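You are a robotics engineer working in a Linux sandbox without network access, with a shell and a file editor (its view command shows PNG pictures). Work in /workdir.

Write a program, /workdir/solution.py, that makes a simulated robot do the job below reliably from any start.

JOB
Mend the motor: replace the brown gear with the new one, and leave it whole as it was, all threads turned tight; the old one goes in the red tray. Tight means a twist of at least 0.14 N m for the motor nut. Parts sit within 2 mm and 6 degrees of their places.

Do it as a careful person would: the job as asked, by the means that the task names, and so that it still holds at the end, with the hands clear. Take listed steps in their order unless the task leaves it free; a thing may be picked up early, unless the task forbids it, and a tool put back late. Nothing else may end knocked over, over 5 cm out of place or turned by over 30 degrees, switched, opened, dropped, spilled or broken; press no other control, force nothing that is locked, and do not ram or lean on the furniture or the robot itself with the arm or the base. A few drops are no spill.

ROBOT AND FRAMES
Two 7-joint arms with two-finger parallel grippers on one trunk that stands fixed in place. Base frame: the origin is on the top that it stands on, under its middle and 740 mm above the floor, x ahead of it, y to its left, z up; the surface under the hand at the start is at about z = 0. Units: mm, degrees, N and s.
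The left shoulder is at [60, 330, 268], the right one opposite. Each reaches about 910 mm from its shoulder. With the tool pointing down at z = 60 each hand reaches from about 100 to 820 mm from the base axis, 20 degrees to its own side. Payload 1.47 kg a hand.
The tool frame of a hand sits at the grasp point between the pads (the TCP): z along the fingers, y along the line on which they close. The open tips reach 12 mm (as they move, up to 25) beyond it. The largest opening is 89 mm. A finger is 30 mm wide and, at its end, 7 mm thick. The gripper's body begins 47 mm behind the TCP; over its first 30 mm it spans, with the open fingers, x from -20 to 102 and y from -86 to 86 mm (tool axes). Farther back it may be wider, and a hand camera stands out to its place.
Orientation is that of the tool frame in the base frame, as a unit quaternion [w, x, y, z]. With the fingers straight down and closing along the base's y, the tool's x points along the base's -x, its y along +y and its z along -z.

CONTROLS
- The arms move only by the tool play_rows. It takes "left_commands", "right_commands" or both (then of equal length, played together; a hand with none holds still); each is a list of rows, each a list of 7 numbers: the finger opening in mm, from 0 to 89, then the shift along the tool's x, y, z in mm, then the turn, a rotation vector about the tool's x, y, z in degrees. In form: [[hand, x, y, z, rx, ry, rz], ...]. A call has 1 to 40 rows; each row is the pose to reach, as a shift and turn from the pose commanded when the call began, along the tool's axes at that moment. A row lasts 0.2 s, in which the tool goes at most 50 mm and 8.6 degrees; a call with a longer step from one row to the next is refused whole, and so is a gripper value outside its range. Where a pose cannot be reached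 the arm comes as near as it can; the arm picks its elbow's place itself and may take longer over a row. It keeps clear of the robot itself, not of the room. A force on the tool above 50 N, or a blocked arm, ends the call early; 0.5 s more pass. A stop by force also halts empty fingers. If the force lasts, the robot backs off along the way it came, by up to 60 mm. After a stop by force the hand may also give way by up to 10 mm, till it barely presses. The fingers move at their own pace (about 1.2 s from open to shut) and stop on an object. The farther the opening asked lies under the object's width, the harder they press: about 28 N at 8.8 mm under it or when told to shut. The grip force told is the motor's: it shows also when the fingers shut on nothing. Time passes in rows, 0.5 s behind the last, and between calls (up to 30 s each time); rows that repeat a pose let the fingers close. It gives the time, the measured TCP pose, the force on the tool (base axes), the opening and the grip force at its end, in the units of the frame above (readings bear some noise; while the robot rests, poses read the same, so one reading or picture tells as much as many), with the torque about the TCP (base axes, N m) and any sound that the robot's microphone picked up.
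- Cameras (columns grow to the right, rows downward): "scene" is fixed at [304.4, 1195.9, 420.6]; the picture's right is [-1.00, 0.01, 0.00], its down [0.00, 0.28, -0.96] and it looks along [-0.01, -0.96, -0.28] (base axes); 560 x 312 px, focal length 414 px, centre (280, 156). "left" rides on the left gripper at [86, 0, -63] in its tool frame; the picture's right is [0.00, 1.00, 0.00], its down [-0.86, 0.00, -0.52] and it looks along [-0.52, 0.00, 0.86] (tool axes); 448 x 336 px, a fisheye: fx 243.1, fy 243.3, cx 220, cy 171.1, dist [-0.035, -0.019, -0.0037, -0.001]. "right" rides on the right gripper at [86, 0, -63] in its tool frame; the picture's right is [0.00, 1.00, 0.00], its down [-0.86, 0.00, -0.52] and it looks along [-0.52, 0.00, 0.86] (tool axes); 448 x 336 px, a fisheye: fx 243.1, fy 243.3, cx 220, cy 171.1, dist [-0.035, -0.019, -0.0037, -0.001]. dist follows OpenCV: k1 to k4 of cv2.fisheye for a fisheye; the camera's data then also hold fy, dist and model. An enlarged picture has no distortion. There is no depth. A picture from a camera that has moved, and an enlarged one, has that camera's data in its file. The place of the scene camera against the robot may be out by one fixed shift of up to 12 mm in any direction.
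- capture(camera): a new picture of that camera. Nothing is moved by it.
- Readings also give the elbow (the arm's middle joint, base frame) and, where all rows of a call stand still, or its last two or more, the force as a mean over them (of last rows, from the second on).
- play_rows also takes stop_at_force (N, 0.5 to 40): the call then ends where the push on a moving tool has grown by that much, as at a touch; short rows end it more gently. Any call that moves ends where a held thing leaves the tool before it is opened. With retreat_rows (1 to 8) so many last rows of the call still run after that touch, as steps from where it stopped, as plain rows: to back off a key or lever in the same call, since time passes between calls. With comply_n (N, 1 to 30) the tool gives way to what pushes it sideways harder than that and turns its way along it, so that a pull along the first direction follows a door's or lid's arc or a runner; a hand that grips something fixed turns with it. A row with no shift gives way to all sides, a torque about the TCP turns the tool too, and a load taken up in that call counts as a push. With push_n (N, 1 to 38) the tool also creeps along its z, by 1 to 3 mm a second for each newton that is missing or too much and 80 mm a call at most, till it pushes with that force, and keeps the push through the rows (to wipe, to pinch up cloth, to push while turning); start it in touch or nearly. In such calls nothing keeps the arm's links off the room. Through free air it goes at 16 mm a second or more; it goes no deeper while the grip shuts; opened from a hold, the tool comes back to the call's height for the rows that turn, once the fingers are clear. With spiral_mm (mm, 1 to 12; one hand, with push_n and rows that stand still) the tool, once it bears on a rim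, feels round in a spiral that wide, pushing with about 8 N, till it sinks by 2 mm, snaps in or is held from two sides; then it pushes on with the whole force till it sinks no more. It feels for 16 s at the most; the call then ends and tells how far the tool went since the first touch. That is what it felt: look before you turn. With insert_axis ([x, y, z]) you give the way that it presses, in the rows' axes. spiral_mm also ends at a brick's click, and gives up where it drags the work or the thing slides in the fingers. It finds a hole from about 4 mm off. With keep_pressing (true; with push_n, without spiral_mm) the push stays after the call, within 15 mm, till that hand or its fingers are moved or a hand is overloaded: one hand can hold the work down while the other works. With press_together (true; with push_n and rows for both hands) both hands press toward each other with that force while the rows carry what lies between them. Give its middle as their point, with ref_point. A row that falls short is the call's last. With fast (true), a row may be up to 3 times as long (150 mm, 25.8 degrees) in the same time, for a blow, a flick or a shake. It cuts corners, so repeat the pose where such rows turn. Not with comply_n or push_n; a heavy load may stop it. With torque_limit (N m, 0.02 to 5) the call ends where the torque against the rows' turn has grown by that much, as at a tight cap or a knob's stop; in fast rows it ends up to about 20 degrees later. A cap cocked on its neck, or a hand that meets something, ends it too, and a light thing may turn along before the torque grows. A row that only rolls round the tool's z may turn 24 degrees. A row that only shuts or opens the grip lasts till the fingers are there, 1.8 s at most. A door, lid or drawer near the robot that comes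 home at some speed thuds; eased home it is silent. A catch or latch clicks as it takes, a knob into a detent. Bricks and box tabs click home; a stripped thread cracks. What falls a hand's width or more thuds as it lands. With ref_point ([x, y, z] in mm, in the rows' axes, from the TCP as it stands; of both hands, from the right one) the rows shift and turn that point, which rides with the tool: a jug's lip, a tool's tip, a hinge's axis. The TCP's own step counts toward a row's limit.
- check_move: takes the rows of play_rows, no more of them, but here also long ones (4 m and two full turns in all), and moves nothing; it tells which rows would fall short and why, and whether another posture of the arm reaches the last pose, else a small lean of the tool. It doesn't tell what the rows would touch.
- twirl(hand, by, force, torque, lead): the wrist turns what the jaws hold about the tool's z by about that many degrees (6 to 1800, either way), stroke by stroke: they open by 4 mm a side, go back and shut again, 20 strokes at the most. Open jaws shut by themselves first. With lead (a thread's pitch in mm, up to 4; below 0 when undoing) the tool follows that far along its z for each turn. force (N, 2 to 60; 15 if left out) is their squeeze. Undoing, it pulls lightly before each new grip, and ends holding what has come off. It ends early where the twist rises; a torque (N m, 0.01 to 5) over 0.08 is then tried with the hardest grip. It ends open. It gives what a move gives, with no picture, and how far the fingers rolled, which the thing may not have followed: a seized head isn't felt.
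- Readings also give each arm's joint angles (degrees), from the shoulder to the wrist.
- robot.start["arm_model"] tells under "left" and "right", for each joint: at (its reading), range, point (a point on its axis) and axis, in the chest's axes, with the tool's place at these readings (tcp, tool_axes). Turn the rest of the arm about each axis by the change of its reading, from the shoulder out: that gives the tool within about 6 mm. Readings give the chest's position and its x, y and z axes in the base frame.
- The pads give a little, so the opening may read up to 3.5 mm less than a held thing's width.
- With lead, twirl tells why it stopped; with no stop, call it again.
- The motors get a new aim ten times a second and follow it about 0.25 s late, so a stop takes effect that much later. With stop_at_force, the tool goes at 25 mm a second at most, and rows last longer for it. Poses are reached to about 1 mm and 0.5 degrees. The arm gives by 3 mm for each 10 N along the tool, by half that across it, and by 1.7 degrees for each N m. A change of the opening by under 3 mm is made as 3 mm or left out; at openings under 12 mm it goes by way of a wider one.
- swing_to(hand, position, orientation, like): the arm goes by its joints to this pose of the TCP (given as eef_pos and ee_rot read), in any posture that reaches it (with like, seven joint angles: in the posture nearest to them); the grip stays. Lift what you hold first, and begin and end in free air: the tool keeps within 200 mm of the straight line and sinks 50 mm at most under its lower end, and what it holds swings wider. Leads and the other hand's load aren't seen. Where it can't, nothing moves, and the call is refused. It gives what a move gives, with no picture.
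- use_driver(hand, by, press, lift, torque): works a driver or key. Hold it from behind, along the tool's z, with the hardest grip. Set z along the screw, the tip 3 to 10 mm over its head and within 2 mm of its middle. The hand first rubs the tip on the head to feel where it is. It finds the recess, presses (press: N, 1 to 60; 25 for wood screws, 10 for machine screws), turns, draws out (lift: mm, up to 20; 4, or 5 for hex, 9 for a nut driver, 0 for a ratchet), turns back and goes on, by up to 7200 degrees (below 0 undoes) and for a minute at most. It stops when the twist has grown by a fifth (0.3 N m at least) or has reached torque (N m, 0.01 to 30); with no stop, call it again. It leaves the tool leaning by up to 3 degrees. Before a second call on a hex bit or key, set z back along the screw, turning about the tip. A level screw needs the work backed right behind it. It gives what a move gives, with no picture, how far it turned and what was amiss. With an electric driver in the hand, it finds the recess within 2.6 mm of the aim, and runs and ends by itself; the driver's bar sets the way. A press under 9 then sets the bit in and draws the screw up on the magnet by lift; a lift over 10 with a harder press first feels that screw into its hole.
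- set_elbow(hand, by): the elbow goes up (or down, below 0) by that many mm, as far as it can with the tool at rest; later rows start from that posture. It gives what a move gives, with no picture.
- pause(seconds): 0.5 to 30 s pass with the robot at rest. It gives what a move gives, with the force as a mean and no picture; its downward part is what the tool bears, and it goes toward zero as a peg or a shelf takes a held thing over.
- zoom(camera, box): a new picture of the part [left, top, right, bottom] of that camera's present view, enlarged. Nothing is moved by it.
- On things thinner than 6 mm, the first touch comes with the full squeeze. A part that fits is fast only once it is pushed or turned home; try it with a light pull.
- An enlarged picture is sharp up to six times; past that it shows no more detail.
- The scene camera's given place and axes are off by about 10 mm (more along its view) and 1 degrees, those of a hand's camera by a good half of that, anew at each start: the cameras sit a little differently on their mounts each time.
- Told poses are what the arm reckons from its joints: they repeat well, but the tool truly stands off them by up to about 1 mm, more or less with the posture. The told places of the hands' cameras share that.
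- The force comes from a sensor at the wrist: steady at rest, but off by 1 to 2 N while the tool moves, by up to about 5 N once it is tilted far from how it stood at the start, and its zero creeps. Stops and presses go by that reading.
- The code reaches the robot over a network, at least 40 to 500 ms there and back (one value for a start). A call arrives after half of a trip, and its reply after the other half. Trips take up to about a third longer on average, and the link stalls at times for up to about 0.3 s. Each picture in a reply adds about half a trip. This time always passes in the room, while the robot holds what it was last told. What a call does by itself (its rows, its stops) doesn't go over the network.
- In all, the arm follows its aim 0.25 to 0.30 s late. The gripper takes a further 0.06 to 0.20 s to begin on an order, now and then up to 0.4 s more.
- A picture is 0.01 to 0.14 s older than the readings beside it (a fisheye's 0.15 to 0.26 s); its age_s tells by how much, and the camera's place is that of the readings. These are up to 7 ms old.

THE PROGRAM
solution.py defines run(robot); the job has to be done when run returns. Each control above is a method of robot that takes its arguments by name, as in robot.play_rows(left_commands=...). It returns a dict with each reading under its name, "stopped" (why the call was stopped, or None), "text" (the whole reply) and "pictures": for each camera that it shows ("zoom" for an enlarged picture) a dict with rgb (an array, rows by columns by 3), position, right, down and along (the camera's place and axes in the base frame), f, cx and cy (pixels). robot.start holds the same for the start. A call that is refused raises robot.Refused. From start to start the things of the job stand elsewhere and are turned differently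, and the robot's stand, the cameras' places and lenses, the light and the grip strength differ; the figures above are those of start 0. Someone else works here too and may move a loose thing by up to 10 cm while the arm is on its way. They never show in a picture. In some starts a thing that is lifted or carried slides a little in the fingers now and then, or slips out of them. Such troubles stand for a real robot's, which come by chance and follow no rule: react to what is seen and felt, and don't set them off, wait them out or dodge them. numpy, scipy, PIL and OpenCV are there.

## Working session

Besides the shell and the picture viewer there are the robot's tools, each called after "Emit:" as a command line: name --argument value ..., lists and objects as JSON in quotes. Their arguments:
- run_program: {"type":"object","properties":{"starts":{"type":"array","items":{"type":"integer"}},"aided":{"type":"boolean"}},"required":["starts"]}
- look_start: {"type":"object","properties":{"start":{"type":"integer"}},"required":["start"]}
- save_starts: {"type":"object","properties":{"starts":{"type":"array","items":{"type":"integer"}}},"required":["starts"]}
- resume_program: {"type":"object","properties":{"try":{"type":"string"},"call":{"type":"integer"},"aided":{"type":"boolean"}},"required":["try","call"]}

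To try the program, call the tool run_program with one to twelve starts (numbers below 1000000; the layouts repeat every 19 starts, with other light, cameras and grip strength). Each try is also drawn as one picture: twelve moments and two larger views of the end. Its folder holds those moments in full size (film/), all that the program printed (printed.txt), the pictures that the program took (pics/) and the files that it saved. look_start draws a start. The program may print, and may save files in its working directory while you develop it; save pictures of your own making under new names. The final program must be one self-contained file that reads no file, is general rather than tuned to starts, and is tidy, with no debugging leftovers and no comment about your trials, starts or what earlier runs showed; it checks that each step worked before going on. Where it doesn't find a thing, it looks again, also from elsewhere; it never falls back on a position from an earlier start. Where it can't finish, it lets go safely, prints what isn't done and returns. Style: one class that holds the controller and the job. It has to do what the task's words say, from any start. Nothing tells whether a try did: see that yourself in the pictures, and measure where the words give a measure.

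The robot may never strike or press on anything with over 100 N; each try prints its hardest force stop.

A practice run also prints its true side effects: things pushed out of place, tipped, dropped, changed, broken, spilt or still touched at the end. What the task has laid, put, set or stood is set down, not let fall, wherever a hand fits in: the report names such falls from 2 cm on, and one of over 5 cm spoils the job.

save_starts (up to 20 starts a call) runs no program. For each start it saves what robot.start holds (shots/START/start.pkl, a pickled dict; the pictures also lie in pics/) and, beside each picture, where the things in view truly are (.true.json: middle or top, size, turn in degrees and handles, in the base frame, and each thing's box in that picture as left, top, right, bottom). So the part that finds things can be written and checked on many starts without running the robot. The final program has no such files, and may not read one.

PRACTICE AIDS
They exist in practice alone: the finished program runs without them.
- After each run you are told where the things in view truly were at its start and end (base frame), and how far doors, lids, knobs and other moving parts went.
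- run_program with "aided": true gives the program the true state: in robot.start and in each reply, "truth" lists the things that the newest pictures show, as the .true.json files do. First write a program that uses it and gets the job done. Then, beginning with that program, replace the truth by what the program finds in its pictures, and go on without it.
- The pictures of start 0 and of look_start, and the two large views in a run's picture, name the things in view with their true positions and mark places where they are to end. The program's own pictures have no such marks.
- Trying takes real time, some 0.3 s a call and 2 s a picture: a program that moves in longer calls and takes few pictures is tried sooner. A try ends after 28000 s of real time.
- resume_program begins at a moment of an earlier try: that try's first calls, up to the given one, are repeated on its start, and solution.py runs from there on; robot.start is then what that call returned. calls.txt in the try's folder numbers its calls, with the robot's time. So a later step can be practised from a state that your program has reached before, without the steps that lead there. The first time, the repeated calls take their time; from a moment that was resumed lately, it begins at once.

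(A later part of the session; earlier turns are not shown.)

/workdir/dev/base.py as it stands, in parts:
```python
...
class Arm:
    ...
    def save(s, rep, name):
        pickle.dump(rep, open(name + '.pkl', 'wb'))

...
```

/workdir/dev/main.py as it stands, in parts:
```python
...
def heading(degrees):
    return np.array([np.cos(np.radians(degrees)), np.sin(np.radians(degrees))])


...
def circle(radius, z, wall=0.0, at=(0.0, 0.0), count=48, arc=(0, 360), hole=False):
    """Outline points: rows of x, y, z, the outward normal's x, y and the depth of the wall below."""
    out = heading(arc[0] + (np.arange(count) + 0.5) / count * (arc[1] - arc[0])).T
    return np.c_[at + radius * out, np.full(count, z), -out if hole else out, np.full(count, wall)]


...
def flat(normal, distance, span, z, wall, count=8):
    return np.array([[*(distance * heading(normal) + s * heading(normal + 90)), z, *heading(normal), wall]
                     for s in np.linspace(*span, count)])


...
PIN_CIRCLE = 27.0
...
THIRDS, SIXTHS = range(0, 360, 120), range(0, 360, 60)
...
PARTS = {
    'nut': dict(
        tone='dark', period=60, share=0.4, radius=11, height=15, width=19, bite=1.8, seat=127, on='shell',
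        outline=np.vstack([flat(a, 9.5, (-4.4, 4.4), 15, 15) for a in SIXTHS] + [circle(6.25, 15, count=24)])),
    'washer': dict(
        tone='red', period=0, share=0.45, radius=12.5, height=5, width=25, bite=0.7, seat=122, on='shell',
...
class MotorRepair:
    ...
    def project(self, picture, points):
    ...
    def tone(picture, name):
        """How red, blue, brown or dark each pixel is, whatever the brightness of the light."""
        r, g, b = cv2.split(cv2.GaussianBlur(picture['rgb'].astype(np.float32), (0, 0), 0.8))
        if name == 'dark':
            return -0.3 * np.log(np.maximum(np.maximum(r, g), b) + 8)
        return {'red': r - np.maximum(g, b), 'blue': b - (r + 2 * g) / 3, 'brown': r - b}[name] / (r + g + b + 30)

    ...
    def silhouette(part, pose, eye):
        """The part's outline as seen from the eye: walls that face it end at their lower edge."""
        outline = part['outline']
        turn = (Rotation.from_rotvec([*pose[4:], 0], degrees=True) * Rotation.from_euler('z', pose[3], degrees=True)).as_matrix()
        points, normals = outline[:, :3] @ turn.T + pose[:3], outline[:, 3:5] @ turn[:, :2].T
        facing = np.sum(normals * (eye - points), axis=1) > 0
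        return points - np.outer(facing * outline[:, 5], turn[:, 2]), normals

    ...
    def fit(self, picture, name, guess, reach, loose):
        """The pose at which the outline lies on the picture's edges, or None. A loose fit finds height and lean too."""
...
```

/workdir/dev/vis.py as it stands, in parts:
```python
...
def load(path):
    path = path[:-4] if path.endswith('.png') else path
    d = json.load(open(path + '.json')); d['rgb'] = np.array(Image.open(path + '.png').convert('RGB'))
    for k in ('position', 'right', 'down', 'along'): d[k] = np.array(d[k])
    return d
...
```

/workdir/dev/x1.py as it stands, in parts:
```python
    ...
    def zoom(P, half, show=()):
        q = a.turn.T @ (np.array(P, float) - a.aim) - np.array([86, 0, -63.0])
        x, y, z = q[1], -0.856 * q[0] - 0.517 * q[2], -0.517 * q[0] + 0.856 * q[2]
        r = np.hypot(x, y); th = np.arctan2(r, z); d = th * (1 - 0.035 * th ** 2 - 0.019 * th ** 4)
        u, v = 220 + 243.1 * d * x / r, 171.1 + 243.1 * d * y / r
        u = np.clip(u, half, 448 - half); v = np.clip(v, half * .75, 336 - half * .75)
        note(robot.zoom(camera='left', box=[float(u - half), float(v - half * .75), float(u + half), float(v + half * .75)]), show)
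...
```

```bash
cd /workdir && cut -c1-210 runs/019_start0/log.txt
```

```text
#1 t=2.2 play  p=[357.2, 525.9, 393.0] y=0.0 F=[-0.2, 0.0, 0.0] Mz=0.0 w=88.9 j=[-50, -23, 13, 112, 5, 91, 141] 
#2 t=3.7 swin {'position': [340.0, 390.0, 400.0]} p=[340.2, 389.3, 400.0] y=-45.0 F=[0.0, 0.1, 0.2] Mz=0.01 w=88.9 j=[-45, -31, 31, 112, -2, 104, 116] 
#3 t=4.7 play  p=[340.0, 389.4, 399.7] y=-45.0 F=[0.0, 0.3, 0.1] Mz=0.01 w=88.9 j=[-44, -31, 31, 112, -2, 104, 116] 
#4 capture gear [416.0, 496.0, 26.0] y-135.0 t0; motor shell [227.0, 261.0, 83.0] y-135.0 t0; red axle washer [227.0, 261.0, 124.0] y-135.0 t0; motor nut [227.0, 261.0, 134.0] y-135.0 t0; motor parts board [373
#5 zoom 
    fit shell loose=1 share=0.04 [610.43 793.66  43.94  14.52  -0.77   0.03] [-16.07  -7.34  -0.06  14.52  -0.77   0.03]
#6 zoom 
    fit shell loose=1 share=0.19 [565.26 357.06  47.38  -2.63   3.85   5.23] [-13.24  27.06   3.38  -2.63   3.85   5.23]
#7 zoom 
    fit shell loose=1 share=0.10 [688.32 773.35  38.8    0.9  -13.74  -7.71] [ -4.18 -32.15  -5.2    0.9  -13.74  -7.71]
#8 zoom 
    fit shell loose=1 share=0.75 [234.49 257.84  34.54 -15.8   -0.01   0.  ] [ -0.51 -12.16  -9.46 -15.8   -0.01   0.  ]
    survey [234.49 257.84] [511. 542.  45.] -134.22 [[422.5 491. ]
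 [319.  249.5]] [[378.13 316.55]
 [379.41 429.71]
 [428.15 382.29]
 [461.11 350.21]
 [476.22 382.95]]
#9 t=13.2 play  p=[234.1, 257.7, 250.3] y=-134.3 F=[-0.1, 0.0, -0.1] Mz=-0.01 w=88.9 j=[2, -64, 13, 157, 12, 87, 53] 
#10 zoom 
    fit shell loose=1 share=0.83 [ 223.72  251.12   39.66 -135.3    -0.49   -0.35] [-10.77  -6.72  -4.34  -1.08  -0.49  -0.35]
#11 t=15.7 play  p=[185.3, 212.8, 194.9] y=-134.2 F=[0.0, 0.0, 0.0] Mz=0.0 w=88.9 j=[11, -75, 24, 167, 23, 87, 62] 
#12 zoom 
    fit shell loose=1 share=0.94 [ 223.29  251.     39.57 -135.34   -0.48   -0.14] [ 0.05 -0.79 -4.43 -1.13 -0.48 -0.14]
#13 t=18.0 play  p=[223.1, 252.0, 177.6] y=-134.2 F=[0.0, 0.1, 0.1] Mz=0.0 w=88.9 j=[5, -69, 18, 170, 18, 78, 54] 
#14 zoom 
    fit shell loose=1 share=0.83 [ 222.99  251.67   39.82 -135.35   -0.55   -0.08] [-0.25 -0.12 -4.18 -1.13 -0.55 -0.08]
#15 t=21.3 play  p=[223.0, 252.0, 177.9] y=85.9 F=[0.2, 0.0, -0.2] Mz=0.0 w=88.9 j=[40, -67, -13, 170, -12, 77, -56] 
#16 zoom 
    fit shell loose=1 share=0.75 [ 224.08  270.39   39.68 -135.22    0.23    0.37] [ 0.84 18.6  -4.32 -1.    0.23  0.37]
    calibration [ -2.59  -5.17  -8.36   0.13  -0.23  -0.51 226.96 260.85] [-0.05  0.07  0.02 -0.1  -0.17 -0.15  0.14  0.06  0.16  0.    0.02 -0.07]
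#17 t=23.8 play  p=[228.3, 287.5, 181.7] y=85.9 F=[-0.2, 0.0, -0.6] Mz=-0.01 w=88.9 j=[35, -71, -18, 170, -17, 81, -62] 
#18 zoom 
    fit nut loose=0 share=0.92 [ 227.02  260.97  127.   -254.22    0.      0.  ] [ 0.06  0.12  0.   20.    0.    0.  ]
#19 t=25.6 play  p=[229.1, 287.6, 181.8] y=85.9 F=[-0.1, 0.0, -0.4] Mz=-0.01 w=88.9 j=[35, -71, -18, 170, -17, 81, -62] 
#20 zoom 
    fit shell loose=0 share=0.76 [ 226.92  260.87   44.   -254.96    0.      0.  ] [-0.1  -0.09  0.   19.26  0.    0.  ]
#21 t=27.7 play  p=[226.9, 260.5, 172.9] y=75.8 F=[0.0, 0.1, 0.2] Mz=0.0 w=30.8 j=[41, -68, -17, 171, -16, 77, -66] 
#22 t=29.2 play {'stop_at_force': 5} p=[227.2, 260.7, 154.1] y=75.8 F=[0.0, 0.1, -0.2] Mz=0.0 w=30.8 j=[40, -68, -18, 174, -18, 74, -66] 
#23 t=30.8 play  p=[227.2, 260.8, 153.7] y=75.8 F=[0.5, -0.4, 0.1] Mz=-0.02 w=19.2 j=[40, -68, -18, 174, -18, 74, -66] 
#24 t=33.6 play  p=[227.3, 261.0, 154.4] y=-104.0 F=[3.1, -1.6, -6.8] Mz=-0.03 w=19.2 j=[-1, -70, 23, 173, 23, 76, 78] 
#25 t=40.2 play  p=[227.3, 260.5, 155.6] y=-104.3 F=[2.5, -2.1, -5.5] Mz=0.02 w=18.9 j=[-1, -70, 23, 173, 22, 76, 78] 
#26 t=46.4 play  p=[227.3, 260.9, 156.1] y=-103.8 F=[3.0, -1.3, -4.9] Mz=0.02 w=18.9 j=[-1, -70, 24, 173, 23, 76, 78] 
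#27 t=52.8 play  p=[227.4, 260.6, 156.8] y=-104.1 F=[1.6, -0.7, -5.6] Mz=0.01 w=18.9 j=[-1, -70, 23, 173, 22, 76, 78] 
#28 t=59.4 play  p=[227.2, 260.8, 157.5] y=-104.2 F=[1.4, -1.0, -5.5] Mz=0.02 w=18.9 j=[-1, -70, 23, 173, 22, 76, 78] 
#29 t=66.2 play  p=[227.1, 260.3, 157.6] y=-103.8 F=[3.6, -0.4, -7.0] Mz=-0.02 w=18.9 j=[-1, -70, 24, 173, 23, 76, 78] 
#30 t=72.6 play  p=[227.4, 260.2, 158.5] y=-104.2 F=[0.8, -0.9, -5.4] Mz=0.0 w=18.9 j=[-1, -70, 23, 172, 22, 76, 78] 
#31 t=79.2 play  p=[227.4, 260.5, 158.6] y=-103.8 F=[2.6, -0.7, -5.9] Mz=-0.01 w=18.9 j=[-2, -70, 23, 172, 23, 77, 78] 
#32 t=85.5 play  p=[227.4, 260.5, 159.3] y=-104.0 F=[-2.6, -1.1, -3.4] Mz=-0.01 w=18.9 j=[-1, -69, 23, 172, 22, 77, 78] 
#33 t=91.9 play  p=[227.4, 260.7, 160.2] y=-104.2 F=[1.6, -0.8, -5.8] Mz=0.0 w=18.9 j=[-2, -70, 23, 172, 22, 77, 77] 
#34 t=98.3 play  p=[227.5, 260.4, 160.6] y=-104.1 F=[-2.8, -1.0, -4.4] Mz=-0.01 w=18.9 j=[-1, -69, 23, 172, 22, 77, 78] 
#35 t=104.9 play  p=[227.4, 260.6, 161.1] y=-103.9 F=[2.8, -1.0, -7.1] Mz=-0.02 w=18.9 j=[-2, -70, 23, 172, 22, 77, 78] 
#36 t=111.5 play  p=[228.1, 260.1, 164.6] y=-104.4 F=[-0.1, 0.0, -0.4] Mz=-0.01 w=18.9 j=[-1, -70, 23, 171, 22, 77, 78] 
#37 t=112.9 play {'stop_at_force': 7} p=[227.9, 260.2, 176.2] y=-104.4 F=[0.2, 0.1, -0.3] Mz=0.01 w=18.9 j=[-2, -70, 22, 170, 21, 79, 78] 
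#38 t=116.7 play  p=[476.3, 383.0, 51.9] y=-134.1 F=[0.0, 0.3, -0.3] Mz=0.01 w=18.9 j=[-17, 9, 9, 139, -3, 32, 40] 
#39 t=118.9 play {'stop_at_force': 3} p=[476.5, 382.9, 38.3] y=-134.1 F=[-0.4, 0.4, 0.5] Mz=0.01 w=18.9 j=[-16, 11, 9, 139, -3, 30, 41] stopped in row 8 (left hand): the force on the tool changed by as much as 
#40 t=120.9 play  p=[476.5, 383.0, 83.2] y=-134.1 F=[0.3, 0.2, 0.1] Mz=0.0 w=28.3 j=[-17, 4, 9, 138, -1, 37, 39] 
#41 t=124.7 play  p=[208.0, 242.1, 181.8] y=-134.2 F=[0.0, 0.4, -0.2] Mz=0.01 w=28.3 j=[7, -73, 20, 170, 19, 82, 56] 
#42 zoom red axle washer [227.0, 261.0, 125.0] y-135.0 t0; motor nut [476.0, 382.0, 20.0] y16.0 t0
    fit washer loose=0 share=0.69 [ 226.79  260.75  122.   -134.22    0.      0.  ] [-0.12 -0.12  0.    0.    0.    0.  ]
#43 t=126.7 play  p=[226.5, 261.0, 156.4] y=-134.2 F=[-0.2, 0.1, -0.1] Mz=0.0 w=37.1 j=[4, -68, 18, 173, 18, 75, 52] 
#44 t=127.9 play {'stop_at_force': 5} p=[226.8, 261.3, 148.2] y=-134.2 F=[0.1, 0.1, -0.1] Mz=0.0 w=37.1 j=[4, -68, 19, 174, 18, 73, 52] 
#45 t=129.5 play  p=[227.1, 261.0, 148.5] y=-134.2 F=[1.5, -1.0, 0.4] Mz=0.0 w=24.8 j=[4, -68, 19, 174, 18, 73, 52] 
#46 t=131.1 play {'stop_at_force': 14} p=[226.9, 260.9, 167.6] y=-134.2 F=[0.1, 0.4, 0.0] Mz=-0.01 w=24.8 j=[4, -68, 18, 172, 17, 76, 52] 
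#47 t=135.2 play  p=[460.2, 349.9, 51.8] y=-134.1 F=[0.0, 0.4, -0.2] Mz=0.0 w=24.8 j=[-14, 6, 11, 143, -2, 31, 45] 
#48 t=137.6 play {'stop_at_force': 3} p=[461.1, 349.7, 37.9] y=-134.1 F=[0.0, 0.3, 0.5] Mz=0.01 w=24.8 j=[-14, 9, 11, 143, -3, 28, 46] stopped in row 8 (left hand): the force on the tool changed by as much as w
#49 t=139.8 play  p=[460.6, 349.9, 82.8] y=-134.1 F=[0.0, 0.1, -0.3] Mz=0.0 w=33.9 j=[-14, 2, 11, 142, 0, 36, 43] 
#50 t=143.3 play  p=[207.9, 241.1, 182.0] y=-134.2 F=[0.3, 0.1, -0.3] Mz=0.01 w=33.9 j=[8, -72, 20, 170, 19, 82, 57] 
#51 zoom red axle washer [460.0, 349.0, 15.0] y-135.0 t0
    fit shell loose=0 share=1.00 [ 227.    260.64   44.   -255.03    0.      0.  ] [ 0.21 -0.11  0.   -0.07  0.    0.  ]
#52 t=145.4 play  p=[227.2, 260.6, 154.1] y=-134.2 F=[0.2, 0.2, 0.0] Mz=0.01 w=56.0 j=[5, -67, 18, 174, 17, 74, 53] 
#53 t=147.2 play {'stop_at_force': 5} p=[227.1, 260.4, 129.9] y=-134.2 F=[0.2, 0.3, 0.0] Mz=0.0 w=56.0 j=[6, -66, 19, 177, 19, 69, 53] 
#54 t=149.3 play  p=[226.9, 260.5, 129.9] y=-134.2 F=[-0.7, 1.0, 0.1] Mz=-0.01 w=44.1 j=[6, -66, 19, 177, 19, 69, 53] 
#55 t=152.3 play {'stop_at_force': 14} p=[227.1, 260.8, 185.0] y=-134.2 F=[0.1, 0.3, -4.4] Mz=0.01 w=44.1 j=[4, -68, 16, 169, 15, 79, 53] 
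#56 t=156.3 play  p=[378.1, 316.0, 111.8] y=-134.1 F=[-0.1, 0.0, -4.3] Mz=0.0 w=44.1 j=[-8, -19, 11, 157, 5, 42, 44] 
#57 t=158.5 play {'stop_at_force': 3} p=[378.1, 316.3, 97.8] y=-134.1 F=[-0.2, 0.3, -3.1] Mz=0.02 w=44.1 j=[-8, -16, 11, 158, 5, 39, 44] stopped in row 8 (left hand): the force on the tool changed by as much as
#58 t=160.7 play  p=[378.4, 316.3, 143.2] y=-134.1 F=[-0.2, 0.2, 0.1] Mz=0.01 w=53.5 j=[-8, -23, 10, 154, 5, 49, 44] 
#59 t=163.5 play  p=[208.4, 241.5, 181.5] y=-134.2 F=[0.2, 0.2, 0.1] Mz=0.01 w=53.5 j=[9, -72, 18, 170, 18, 81, 58] 
#60 zoom gear [220.0, 235.0, 81.0] y-135.0 t0; gear [253.0, 268.0, 81.0] y-135.0 t0; blue gear retainer [222.0, 266.0, 94.0] y-135.0 t0; axle bearing [227.0, 261.0, 105.0] y-135.0 t0; motor shell [378.0, 316.0,
    fit bearing loose=0 share=0.61 [ 226.97  260.58  101.   -134.22    0.      0.  ] [-0.03 -0.06  0.    0.    0.    0.  ]
#61 t=165.7 play  p=[226.9, 260.5, 138.8] y=-134.2 F=[-0.4, 0.1, -0.1] Mz=0.0 w=39.5 j=[7, -66, 17, 176, 17, 70, 54] 
#62 t=167.1 play {'stop_at_force': 5} p=[227.0, 260.4, 126.6] y=-134.2 F=[0.0, 0.2, -0.1] Mz=0.02 w=39.5 j=[8, -65, 18, 178, 18, 68, 54] 
#63 t=168.7 play  p=[227.2, 260.3, 126.6] y=-134.2 F=[0.5, -0.4, 0.1] Mz=0.02 w=28.0 j=[8, -65, 18, 178, 18, 68, 54] 
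#64 t=171.8 play  p=[226.3, 260.3, 133.0] y=-134.1 F=[1.0, -0.3, -5.6] Mz=-0.04 w=28.0 j=[7, -66, 19, 177, 18, 69, 54] 
#65 t=175.0 play  p=[226.7, 260.0, 141.0] y=-134.4 F=[-0.1, -3.9, -6.5] Mz=-0.07 w=28.0 j=[6, -67, 18, 176, 18, 71, 54] 
#66 t=178.2 play  p=[226.3, 260.0, 149.3] y=-134.0 F=[0.6, 0.1, -5.7] Mz=-0.03 w=28.0 j=[6, -67, 18, 174, 17, 73, 54] 
#67 t=181.4 play  p=[226.7, 260.3, 157.4] y=-134.4 F=[0.4, -0.4, -6.5] Mz=-0.08 w=28.0 j=[4, -68, 18, 173, 18, 75, 52] 
#68 t=184.6 play  p=[227.0, 259.9, 166.8] y=-134.1 F=[0.1, 0.5, -0.3] Mz=0.0 w=28.0 j=[4, -68, 18, 172, 17, 76, 52] 
#69 t=188.6 play  p=[427.7, 382.4, 51.7] y=-134.4 F=[0.0, 0.3, -0.3] Mz=0.02 w=28.0 j=[-15, 2, 7, 149, 0, 30, 38] 
#70 t=191.0 play {'stop_at_force': 3} p=[428.3, 382.3, 37.5] y=-134.4 F=[0.0, 0.1, 0.3] Mz=0.0 w=28.0 j=[-15, 4, 7, 149, -1, 27, 39] stopped in row 8 (left hand): the force on the tool changed by as much as was
#71 t=192.9 play  p=[428.7, 382.5, 82.8] y=-134.4 F=[-0.1, 0.0, -0.3] Mz=0.0 w=36.8 j=[-15, -4, 7, 148, 1, 36, 37] 
#72 t=196.5 play  p=[208.4, 242.1, 181.7] y=-134.4 F=[0.1, 0.3, 0.0] Mz=0.0 w=36.8 j=[7, -72, 20, 170, 19, 82, 56] 
#73 zoom 
    fit retainer loose=0 share=0.20 [ 227.19  260.48   87.   -105.68    0.      0.  ] [ 0.21 -0.09  0.   28.54  0.    0.  ]
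#74 t=199.1 play  p=[208.1, 241.1, 222.2] y=-134.4 F=[-0.1, 0.0, -0.3] Mz=0.01 w=36.8 j=[6, -71, 17, 163, 16, 88, 56] 
#75 zoom 
    fit retainer loose=0 share=0.21 [ 226.75  260.29   87.   -104.96    0.      0.  ] [-0.22 -0.29  0.   29.26  0.    0.  ]
Traceback (most recent call last):
  File "solution.py", line 759, in run
    job.mend()
    ~~~~~~~~^^
  File "solution.py", line 709, in mend
    self.take_off(name)
    ~~~~~~~~~~~~~^^^^^^
  File "solution.py", line 588, in take_off
    if not self.grasp(name, self.find_in_motor(name), self.home) or not self.draw_off():
                            ~~~~~~~~~~~~~~~~~~^^^^^^
  File "solution.py", line 439, in find_in_motor
    raise RuntimeError(f'the {name} was not found in the motor')
RuntimeError: the retainer was not found in the motor
```

```bash
cd /workdir && cat > dev/ov.py <<'EOF'
"""overlay: python3 dev/ov.py out run:call:name:loose[:x,y,z,yaw] ...   (guess and mount are read from the log)"""
import sys, re, glob, pickle; sys.path.insert(0, 'dev')
from main import *
from vis import load
from PIL import Image
np.set_printoptions(precision=2, suppress=True, linewidth=200)
class R: start = pickle.load(open('shots/0/start.pkl', 'rb'))
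nums = lambda s: np.array(s.split(), float)
def job(run):
    j = MotorRepair(R); log = open(f'runs/{run}/log.txt').read()
    j.mount = nums(re.findall(r'calibration \[([^\]]*)\]', log)[-1])[:6]
    return j, log
def fits(run):
    j, log = job(run)
    for call, rest in re.findall(r'#(\d+) zoom[^\n]*\n((?:    [^\n]*\n)*)', log):
        for name, loose, share, pose, d in re.findall(r'fit (\w+) loose=(\d) share=(\S+) \[([^\]]*)\] \[([^\]]*)\]', rest):
            yield int(call), name, int(loose), float(share), nums(pose), nums(pose) - nums(d)
def draw(j, p, name, pose, scale=1.5, tone=False):
    im = p['rgb'] if not tone else np.dstack([np.clip(128 + 400 * j.tone(p, PARTS[name]['tone']), 0, 255).astype(np.uint8)] * 3)
    im = cv2.resize(np.ascontiguousarray(im), None, fx=scale, fy=scale, interpolation=cv2.INTER_CUBIC)
    if pose is not None:
        pts, _ = j.silhouette(PARTS[name], pose, p['position'])
        for q in j.project(p, pts): cv2.circle(im, tuple((q * scale).astype(int).tolist()), 1, (0, 255, 0), -1)
    return im
if __name__ == '__main__':
    tiles = []
    for arg in sys.argv[2:]:
        run, call, *opt = arg.split(':'); j, log = job(run); j.note = print
        p = load(f'runs/{run}/pics/{int(call):03d}_zoom.png')
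        _, name, loose, share, pose, guess = [f for f in fits(run) if f[0] == int(call)][0]
        PARTS[name]['share'] = 0
        got = j.fit(p, name, guess, 6 if np.linalg.norm((pose - guess)[:2]) < 6 else 14, bool(loose))
        tiles.append(draw(j, p, name, got, 1.5 if len(sys.argv) < 7 else 1, 't' in opt))
    n = 2 if len(tiles) < 5 else 3; tiles += [tiles[0] * 0] * (-len(tiles) % n)
    Image.fromarray(np.vstack([np.hstack(tiles[i:i + n]) for i in range(0, len(tiles), n)])).save(sys.argv[1])
EOF
ls runs/019_start0/pics | tail -5; python3 dev/ov.py /tmp/m.png 019_start0:73 019_start0:73:t 019_start0:75 019_start1:72
```

```text
083_zoom.png
099_zoom.json
099_zoom.png
101_zoom.json
101_zoom.pngTraceback (most recent call last):
  File "/workdir/dev/ov.py", line 29, in <module>
    p = load(f'runs/{run}/pics/{int(call):03d}_zoom.png')
  File "/workdir/dev/vis.py", line 6, in load
    d = json.load(open(path + '.json')); d['rgb'] = np.array(Image.open(path + '.png').convert('RGB'))
                  ~~~~^^^^^^^^^^^^^^^^
FileNotFoundError: [Errno 2] No such file or directory: 'runs/019_start0/pics/073_zoom.json'
```

View /tmp/m.png

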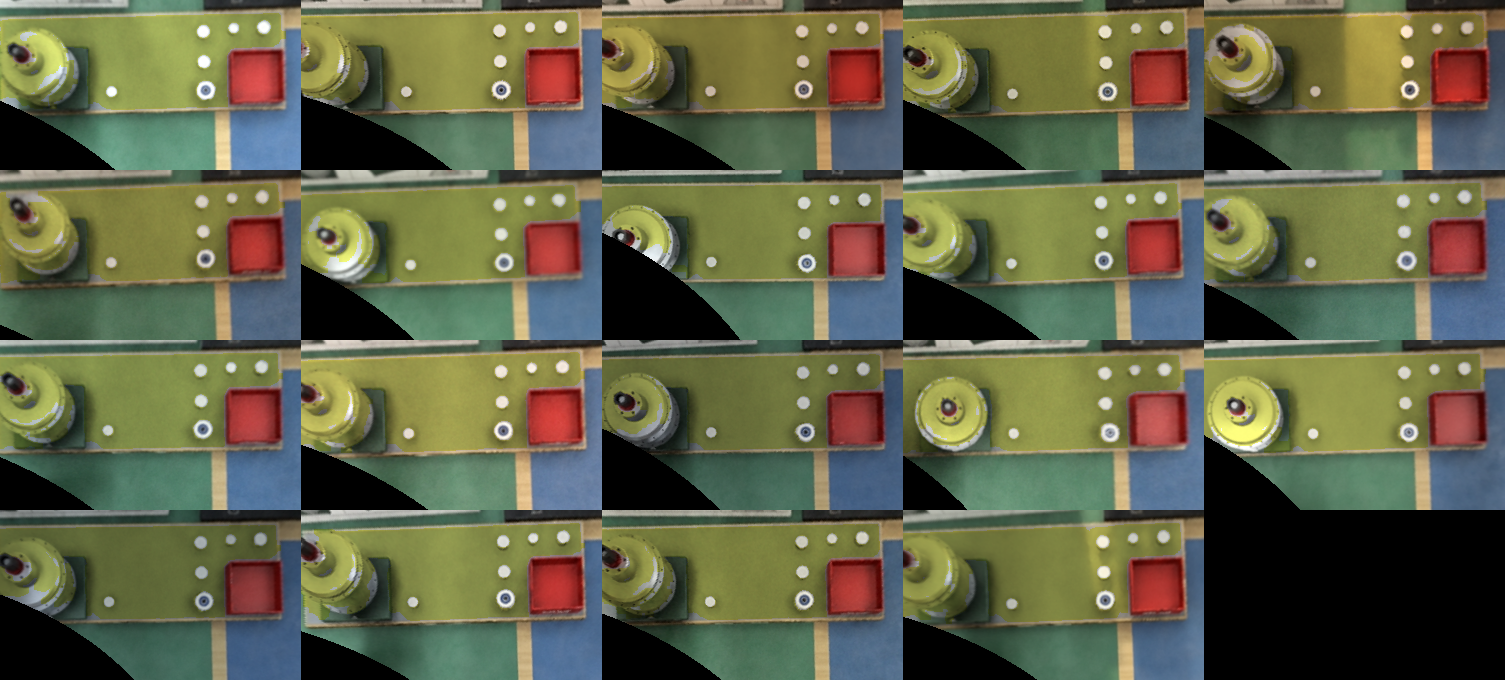

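```bash
cd /workdir && python3 - <<'EOF'
s = open('dev/ov.py').read()
s = s.replace("def fits(run):", """def pic(run, call):
    log = open(f'runs/{run}/log.txt').read()
    calls = [int(c) for c in re.findall(r'#(\\d+) (?:zoom|capture)', log)]
    files = sorted((f for f in glob.glob(f'runs/{run}/pics/*.png') if not f.split('/')[-1].startswith('000_')), key=lambda f: int(f.split('/')[-1].split('_')[0]))
    return load(files[calls.index(int(call))])
def fits(run):""").replace("load(f'runs/{run}/pics/{int(call):03d}_zoom.png')", "pic(run, call)")
open('dev/ov.py', 'w').write(s)
EOF
rm /tmp/m.png; python3 dev/ov.py /tmp/m.png 019_start0:73 019_start0:73:t 019_start0:75 019_start1:72
```

```text
fit retainer loose=0 share=0.21 [ 227.18  260.23   87.   -105.11    0.      0.  ] [ 0.2  -0.34  0.   29.11  0.    0.  ]
fit retainer loose=0 share=0.21 [ 227.18  260.23   87.   -105.11    0.      0.  ] [ 0.2  -0.34  0.   29.11  0.    0.  ]
fit retainer loose=0 share=0.20 [ 226.84  260.22   87.   -104.84    0.      0.  ] [-0.13 -0.36  0.   29.38  0.    0.  ]
fit retainer loose=0 share=0.25 [ 225.95  189.84   87.   -105.22    0.      0.  ] [-0.13 -0.16  0.   28.42  0.    0.  ]
```

View /tmp/m.png

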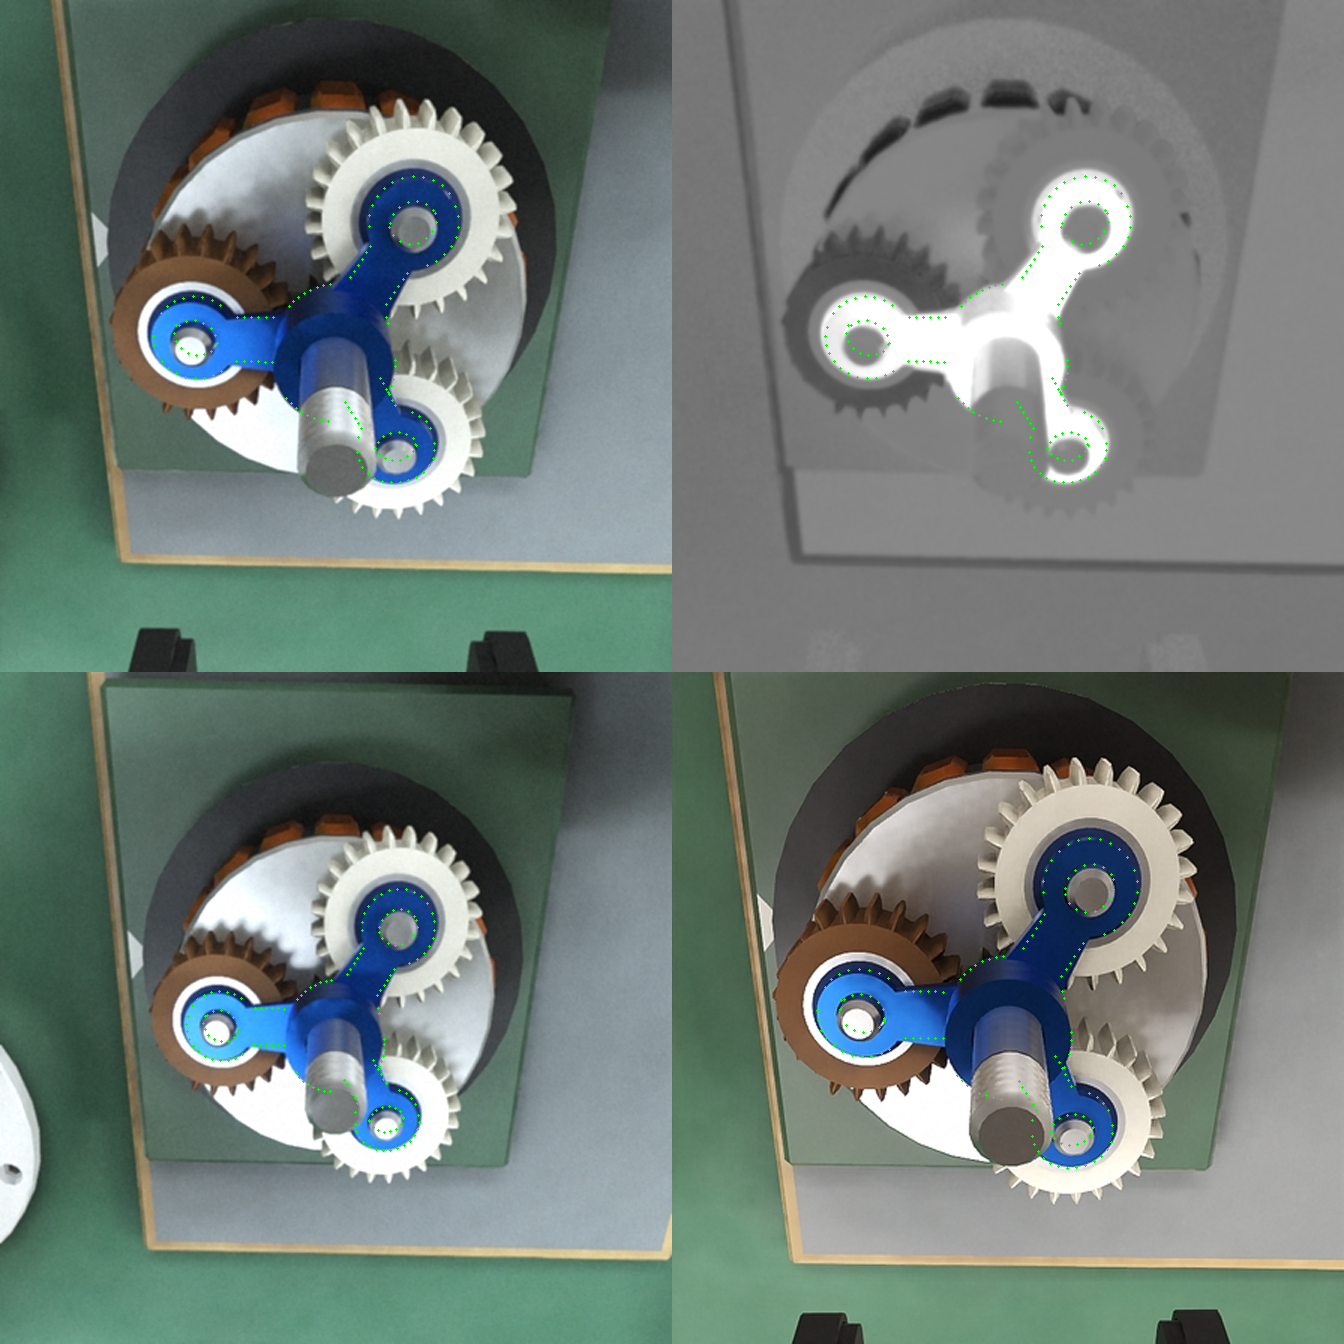

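```bash
cd /workdir && cat dev/e5.py dev/e7.py dev/e8.py | cut -c1-220; python3 - <<'EOF'
import sys; sys.path.insert(0,'dev')
from ov import *
p = pic('019_start0', 73); print(p['rgb'].shape, p['f'], p['cx'], p['cy'])
EOF
grep -n "zoom" runs/019_start0/calls.txt | tail -3 | cut -c1-200; sed -n 1,200p dev/t3.py | cut -c1-200
```

```text
def run(robot):
    a = Arm(robot)
    M = np.array([226.9, 261.1]); S = np.array([383.3, 323.2])
    for yaw, z, pitch in [(-135, 140, 0), (-195, 200, 0), (-255, 140, 0), (-315, 200, 0), (-315, 150, 20)]:
        a.go([S[0], S[1], z], down(yaw, pitch), ang=8.5, step=40, hold=0)
        zoom_at(a, [S[0], S[1], 90], 45)
        snap(a)
    a.go([S[0], S[1], 200], down(-225), ang=8.5, step=40, hold=0)
    a.go([S[0], S[1], 200], down(-135), ang=8.5, step=40, hold=0)
    pick(a, M, 101.6, 28, 40, lift=185)
    truth(snap(a, a.p - [0, 0, 21], [M[0], M[1], 110], half=45))
    place(a, B(-70, 50), 12.6 + tip(28), 40)
    snap(a, B(-70, 50, 20))
    a.go(a.p + [0, 0, 100], hold=0)
    pick(a, M, 91.5, 22, 32, lift=190)
    truth(snap(a, a.p - [0, 0, 25], half=80))
    snap(a, [M[0], M[1], 95], half=55)
    place(a, B(-90, -5), 12 + 4.5 + tip(22), 34)
    snap(a, B(-90, -5, 20), half=60)
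    a.go(a.p + [0, 0, 100], hold=0)
    G = M + 27 * np.array([-0.7071, 0.7071])
    a.go([G[0], G[1], 190], down(-225), ang=8.5, hold=0)
    truth(snap(a, [M[0], M[1], 90], half=55))
    pick(a, G, 77, 37, 48, lift=180)
    truth(snap(a, a.p - [0, 0, 19], [G[0], G[1], 85], half=55))
    a.go([504, 549, 180], step=45, hold=0)
    place(a, [504, 549], 18 + tip(37), 48)
    snap(a, [504, 549, 20], half=90)
    a.go([415.9, 496.4, 110], hold=0)
    snap(a, [415.9, 496.4, 32], half=45)
    pick(a, [415.9, 496.4], 22, 37, 50, lift=180)
    truth(snap(a, a.p - [0, 0, 19], half=55))
    a.go([G[0], G[1], 180], step=40, hold=0)
    a.go([G[0], G[1], 128], step=15, hold=0)
    settle(a, G)
    snap(a, [G[0], G[1], 95], half=60)
def run(robot):
    a = Arm(robot); a.grip = 0
    M = np.array([226.9, 261.1]); S = np.array([383.3, 323.2])
    for k in range(4):
        wring(a, -100, 5.5, per=20); wring(a, 100, 5.5, per=20)
    assert a.last['left_wrist_force'][2] > -4
    a.go([M[0], M[1], 185], step=8, hold=0, tag='lift')
    truth(snap(a, a.p - [0, 0, 21], [M[0], M[1], 110], half=45))
    place(a, B(-70, 50), 12.6 + tip(28), 40)
    snap(a, B(-70, 50, 20))
    a.go(a.p + [0, 0, 100], hold=0)
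    pick(a, M, 91.5, 22, 32, lift=190)
    truth(snap(a, a.p - [0, 0, 25], half=80))
    snap(a, [M[0], M[1], 95], half=55)
    place(a, B(-85, -5), 12 + 4.5 + tip(22), 34)
    snap(a, B(-85, -5, 20), half=60)
    a.go(a.p + [0, 0, 100], hold=0)
    G = M + 27 * np.array([-0.7071, 0.7071])
    a.go([G[0], G[1], 190], down(-225), ang=8.5, hold=0)
    truth(snap(a, [M[0], M[1], 90], half=55))
    pick(a, G, 77, 37, 48, lift=180)
    truth(snap(a, a.p - [0, 0, 19], [G[0], G[1], 85], half=55))
    a.go([504, 549, 180], step=45, hold=0)
    place(a, [504, 549], 18 + tip(37), 48)
    snap(a, [504, 549, 20], half=90)
    a.go([415.9, 496.4, 110], hold=0)
    snap(a, [415.9, 496.4, 32], half=45)
    pick(a, [415.9, 496.4], 22, 37, 50, lift=180)
    truth(snap(a, a.p - [0, 0, 19], half=55))
    a.go([G[0], G[1], 180], step=40, hold=0)
    a.go([G[0], G[1], 128], step=15, hold=0)
    snap(a, [G[0], G[1], 95], half=60)
def probe(a, xy, ztop, zlow, tag, f=8):
    a.go([xy[0], xy[1], ztop], hold=0, tag=tag + ' above')
    x = a.p.copy(); R = a.R
    a.go([xy[0], xy[1], zlow], step=2, hold=0, stop_at_force=f, tag=tag)
    a.p = np.array([x[0], x[1], a.p[2]]); a.R = R
def run(robot):
    a = Arm(robot); a.grip = 0; a.R = down(-225)
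    M = np.array([226.2, 261.6]); G = M + 27 * np.array([-0.7071, 0.7071])
    a.go(None, down(-225 + 7.5), hold=0)
    probe(a, G, 121, 98, 'gear half tooth'); truth(snap(a, [G[0], G[1], 85], half=55))
    a.go([a.p[0], a.p[1], 122], step=6, hold=0); a.go(None, down(-225), hold=0)
    for d in ([1.2, 0], [0, 2.0]):
        probe(a, G + d, 122, 98, f'gear off {d}'); a.go([a.p[0], a.p[1], 122], step=6, hold=0)
    probe(a, G, 122, 98, 'gear')
    a.go(grip=46, hold=0); a.go([G[0], G[1], 180], step=15, hold=0)
    a.go([M[0], M[1], 190], down(-135), ang=8.5, hold=0)
    a.last = robot.swing_to(hand='left', position=[M[0], M[1], 190.0], orientation=R_to_quat(down(-135)), like=[-6, -70, 22, 166, 21, 84, 44]); a.show('swing'); brief(a.last)
    truth(snap(a, [M[0], M[1], 95], half=55))
    pick(a, [429.4, 426.9], 16.5, 22, 32, lift=180)
    a.go([M[0], M[1], 180], step=40, hold=0)
    snap(a, a.p - [0, 0, 25], half=80)
    a.go(None, down(-135 + 3), hold=0)
    probe(a, M, 170, 113, 'ret 3deg'); snap(a, [M[0], M[1], 90], half=80)
    a.go([a.p[0], a.p[1], 126], step=6, hold=0); a.go(None, down(-135), hold=0)
    probe(a, M, 126, 113, 'ret')
    a.go(grip=32, hold=0); a.go([M[0], M[1], 185], step=15, hold=0)
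    truth(snap(a, [M[0], M[1], 100], half=55))
    pick(a, [458.6, 375.9], 12.7, 28, 40, lift=180)
    a.go([M[0], M[1], 180], step=40, hold=0)
    probe(a, M, 166, 150, 'bearing')
    for k in range(4):
        if a.p[2] < 127: break
        wring(a, -100, -5, per=20); wring(a, 100, -5, per=20)
        if a.last['left_wrist_force'][2] > 20: break
    truth(snap(a, [M[0], M[1], 105], half=55))
    probe(a, M, a.p[2], a.p[2] - 6, 'bearing home', 15)
    a.go(a.p + [0, 0, 4], hold=0)
    a.go(grip=40, hold=0); a.go([M[0], M[1], 190], step=15, hold=0)
    truth(snap(a, [M[0], M[1], 105], half=55))
(448, 448, 3) 590.7 207.8 309.0
60:60 163.7 s zoom
73:73 196.8 s zoom
75:75 199.4 s zoom
import sys, glob, re, time, pickle, json; sys.path.insert(0, 'dev')
from eye import *; from vis import load
from PIL import Image
np.set_printoptions(precision=2, suppress=True, linewidth=200)
e = Eye(); e.mount = pickle.load(open('dev/mounts.pkl', 'rb'))['runs/008_start0'][:6]
P = lambda r, n: load(f'runs/{r:03d}_start0/pics/{n:03d}_zoom')
def tcp(p):
    x = -0.856 * p['down'] - 0.517 * p['along']; z = -0.517 * p['down'] + 0.856 * p['along']
    return p['position'] - 86 * x + 63 * z
mk = dict(
 nut=(lambda d: np.r_[hexagon(d[0], 15, 15), circle(d[1], 15, count=24)], [19, 6.1]),
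 washer=(lambda d: band(d[0], d[1], 5, 5), [6.2, 12.4]),
 bearing=(lambda d: band(d[0], d[1], 8), [8.4, 11.7]),
 gear=(lambda d: band(d[0], d[1], 12), [6, 9.2]),
 gears=(lambda d: np.vstack([band(d[0], d[1], 12, 0, d[2] * heading(a), 32) for a in (0, 120, 240)]), [6, 9.2, 27]),
 retainer=(lambda d: np.vstack([band(d[0], d[1], d[4], d[4], d[2] * heading(a), 24) for a in (0, 120, 240)] + [circle(d[3], 14, 11)]), [4.3, 8, 27, 11, 3]),
 shell=(lambda d: SHAPES['shell']['outline'], [1]))
M = [227, 261.2]
cases = [('nut', P(6, 71), [344.7, 418.6, 12, -105]), ('nut', P(14, 361), None, 175 - 27), ('nut', load('runs/002_start0/pics/008_zoom'), M + [127, -135]),
 ('washer', P(6, 63), M + [122, 0]), ('washer', P(6, 92), [380.3, 453.8, 12, 0]), ('washer', P(14, 349), M + [122, 0]), ('washer', P(14, 343), None, 175 - 26.1),
 ('bearing', P(12, 168), [458.6, 375.9, 12, 0]), ('bearing', P(6, 116), M + [101, 0]), ('bearing', P(14, 315), M + [101, 0]), ('bearing', P(12, 159), None, 185 - 26),
 ('gear', P(12, 216), [416, 496.4, 20, 0]), ('gear', P(12, 213), [504, 549, 16, 0]), ('gear', P(12, 226), None, 180 - 26.5),
 ('gears', P(12, 181), M + [75, 135]), ('gears', P(12, 193), M + [75, 135]), ('gears', P(13, 253), M + [75, 135]), ('gears', P(12, 204), M + [75, 135]),
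 ('retainer', P(12, 189), [429.4, 426.9, 12, 135]), ('retainer', P(12, 160), M + [87, 135]), ('retainer', P(13, 278), M + [87, 135]), ('retainer', P(13, 264), None, 180 - 29.7),
 ('shell', P(14, 326), None, 235 - 86), ('shell', P(14, 332), M + [44, -135])]
tiles = []
for name, p, g, *z in cases:
    sh = SHAPES[name]
    if g is None: g = np.r_[tcp(p)[:2], z[0], {'nut': -105 + 30, 'retainer': 135, 'shell': -135}.get(name, 0)]
    t = time.time(); pose, share = e.fit(p, sh, np.r_[g, 0, 0]); t = time.time() - t
    lp, ls = e.fit(p, sh, np.r_[g, 0, 0], loose=True)
    ed = e.edges(p, sh, pose, 0.8); f, d0 = mk[name]
    r = least_squares(lambda y: e.misfit(p, dict(outline=f(y[3:])), np.r_[y[:2], pose[2], y[2], 0, 0], ed), np.r_[pose[:2], pose[3], d0], loss='cauchy', f_scale=0.1)
    print(name, (pose[:4] - g), f'{share:.2f} loose', lp - np.r_[g, 0, 0], f'{ls:.2f} dims', r.x[3:], f'{t:.2f}s')
    im = p['rgb'].copy(); ed = e.edges(p, sh, pose, 0.4); res = e.misfit(p, sh, pose, ed)
    for q, ok in zip(e.project(p, e.placed(sh['outline'], pose, p['position'])[0]), (np.abs(res) < .2) & ed[1].any(1)):
        cv2.circle(im, tuple(int(v) for v in q), 2, (0, 255, 0) if ok else (255, 0, 255), -1)
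    tiles.append(cv2.resize(im, None, fx=.67, fy=.67, interpolation=cv2.INTER_AREA))
Image.fromarray(np.vstack([np.hstack(tiles[i:i + 6]) for i in range(0, 24, 6)])).save('/tmp/m.png')
```

```bash
cd /workdir && cat > /tmp/t.py <<'EOF'
import sys; sys.path.insert(0,'dev')
from ov import *
import main
j = MotorRepair(R); j.mount = pickle.load(open('dev/mounts.pkl', 'rb'))['runs/008_start0'][:6]; j.note = print
P = lambda r, n: load(f'runs/{r:03d}_start0/pics/{n:03d}_zoom')
def tcp(p):
    x = -0.856 * p['down'] - 0.517 * p['along']; z = -0.517 * p['down'] + 0.856 * p['along']
    return p['position'] - 86 * x + 63 * z
tiles = []
for hw in (4, 4.25, 4.5, 4.75, 5):
    PARTS['retainer']['outline'] = np.vstack([rows for a in THIRDS for rows in (
            circle(7.96, 3, 3, PIN_CIRCLE * heading(a), 20, (a - 135, a + 135)),
            circle(4.3, 3, 3, PIN_CIRCLE * heading(a), 16, hole=True),
            circle(10.95, 14, 14, count=8, arc=(a + 32, a + 88)),
            flat(a + 90, hw, (-19, -12), 3, 3, 6), flat(a - 90, hw, (12, 19), 3, 3, 6))])
    print(hw)
    for p, g in ((P(12, 189), [429.4, 426.9, 12, 135]), (P(13, 264), None)):
        g = np.r_[g or np.r_[tcp(p)[:2], 180 - 29.7, 135], 0, 0]
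        got = j.fit(p, 'retainer', g, 5, True)
        if hw == 4.5: tiles.append(draw(j, p, 'retainer', got))
Image.fromarray(np.hstack(tiles)).save('/tmp/m.png')
PARTS['gears']['outline'] = np.vstack([circle(9.24, 12, 0, PIN_CIRCLE * heading(a), 32) for a in THIRDS])
for p in (P(12, 181), P(12, 193), P(13, 253), P(12, 204), P(12, 160), P(13, 278)): j.fit(p, 'gears', np.r_[227, 261.2, 75, 135, 0, 0], 5, False)
for run, call in (('019_start0', 73), ('019_start0', 75), ('019_start1', 72), ('019_start2', 71)):
    j, log = job(run); j.note = print; g = [f for f in fits(run) if f[0] == call][0][5]; j.fit(pic(run, call), 'gears', np.r_[g[:2], 75, g[3:]], 5, False)
EOF
rm /tmp/m.png; python3 /tmp/t.py
```

```text
4
fit retainer loose=1 share=0.60 [428.73 426.86  11.68 134.64  -0.02   0.18] [-0.67 -0.04 -0.32 -0.36 -0.02  0.18]
fit retainer loose=1 share=0.36 [224.86 261.57 148.61 134.14   0.13   0.25] [-1.11 -0.92 -1.69 -0.86  0.13  0.25]
4.25
fit retainer loose=1 share=0.60 [428.73 426.86  11.68 134.65  -0.03   0.17] [-0.67 -0.04 -0.32 -0.35 -0.03  0.17]
fit retainer loose=1 share=0.36 [224.88 261.6  148.64 134.15   0.17   0.21] [-1.09 -0.89 -1.66 -0.85  0.17  0.21]
4.5
fit retainer loose=1 share=0.60 [428.73 426.87  11.67 134.65  -0.03   0.17] [-0.67 -0.03 -0.33 -0.35 -0.03  0.17]
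fit retainer loose=1 share=0.37 [224.9  261.63 148.67 134.54  -0.18   0.12] [-1.07 -0.86 -1.63 -0.46 -0.18  0.12]
4.75
fit retainer loose=1 share=0.66 [428.74 426.87  11.71 134.62   0.01   0.19] [-0.66 -0.03 -0.29 -0.38  0.01  0.19]
fit retainer loose=1 share=0.40 [224.77 261.55 148.52 134.22   0.03   0.29] [-1.2  -0.94 -1.78 -0.78  0.03  0.29]
5
fit retainer loose=1 share=0.67 [428.73 426.84  11.66 134.61  -0.     0.19] [-0.67 -0.06 -0.34 -0.39 -0.    0.19]
fit retainer loose=1 share=0.38 [224.75 261.53 148.49 134.26   0.02   0.3 ] [-1.22 -0.96 -1.81 -0.74  0.02  0.3 ]
fit gears loose=0 share=0.72 [226.08 261.57  75.   134.49   0.     0.  ] [-0.92  0.37  0.   -0.51  0.    0.  ]
fit gears loose=0 share=0.84 [226.13 261.41  75.   134.46   0.     0.  ] [-0.87  0.21  0.   -0.54  0.    0.  ]
fit gears loose=0 share=0.76 [226.22 261.41  75.   134.27   0.     0.  ] [-0.78  0.21  0.   -0.73  0.    0.  ]
fit gears loose=0 share=0.65 [225.67 261.64  75.   134.43   0.     0.  ] [-1.33  0.44  0.   -0.57  0.    0.  ]
fit gears loose=0 share=0.52 [226.34 261.28  75.   134.43   0.     0.  ] [-0.66  0.08  0.   -0.57  0.    0.  ]
fit gears loose=0 share=0.50 [226.49 260.88  75.   134.32   0.     0.  ] [-0.51 -0.32  0.   -0.68  0.    0.  ]
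fit gears loose=0 share=0.53 [ 226.76  260.39   75.   -105.05    0.      0.  ] [-0.22 -0.18  0.   29.17  0.    0.  ]
fit gears loose=0 share=0.42 [ 226.55  260.67   75.   -105.12    0.      0.  ] [-0.42  0.09  0.   29.1   0.    0.  ]
fit gears loose=0 share=0.68 [ 225.89  190.15   75.   -104.97    0.      0.  ] [-0.19  0.15  0.   28.67  0.    0.  ]
fit gears loose=0 share=0.59 [ 226.57  190.87   75.   -105.04    0.      0.  ] [-0.09  0.19  0.   28.12  0.    0.  ]
```

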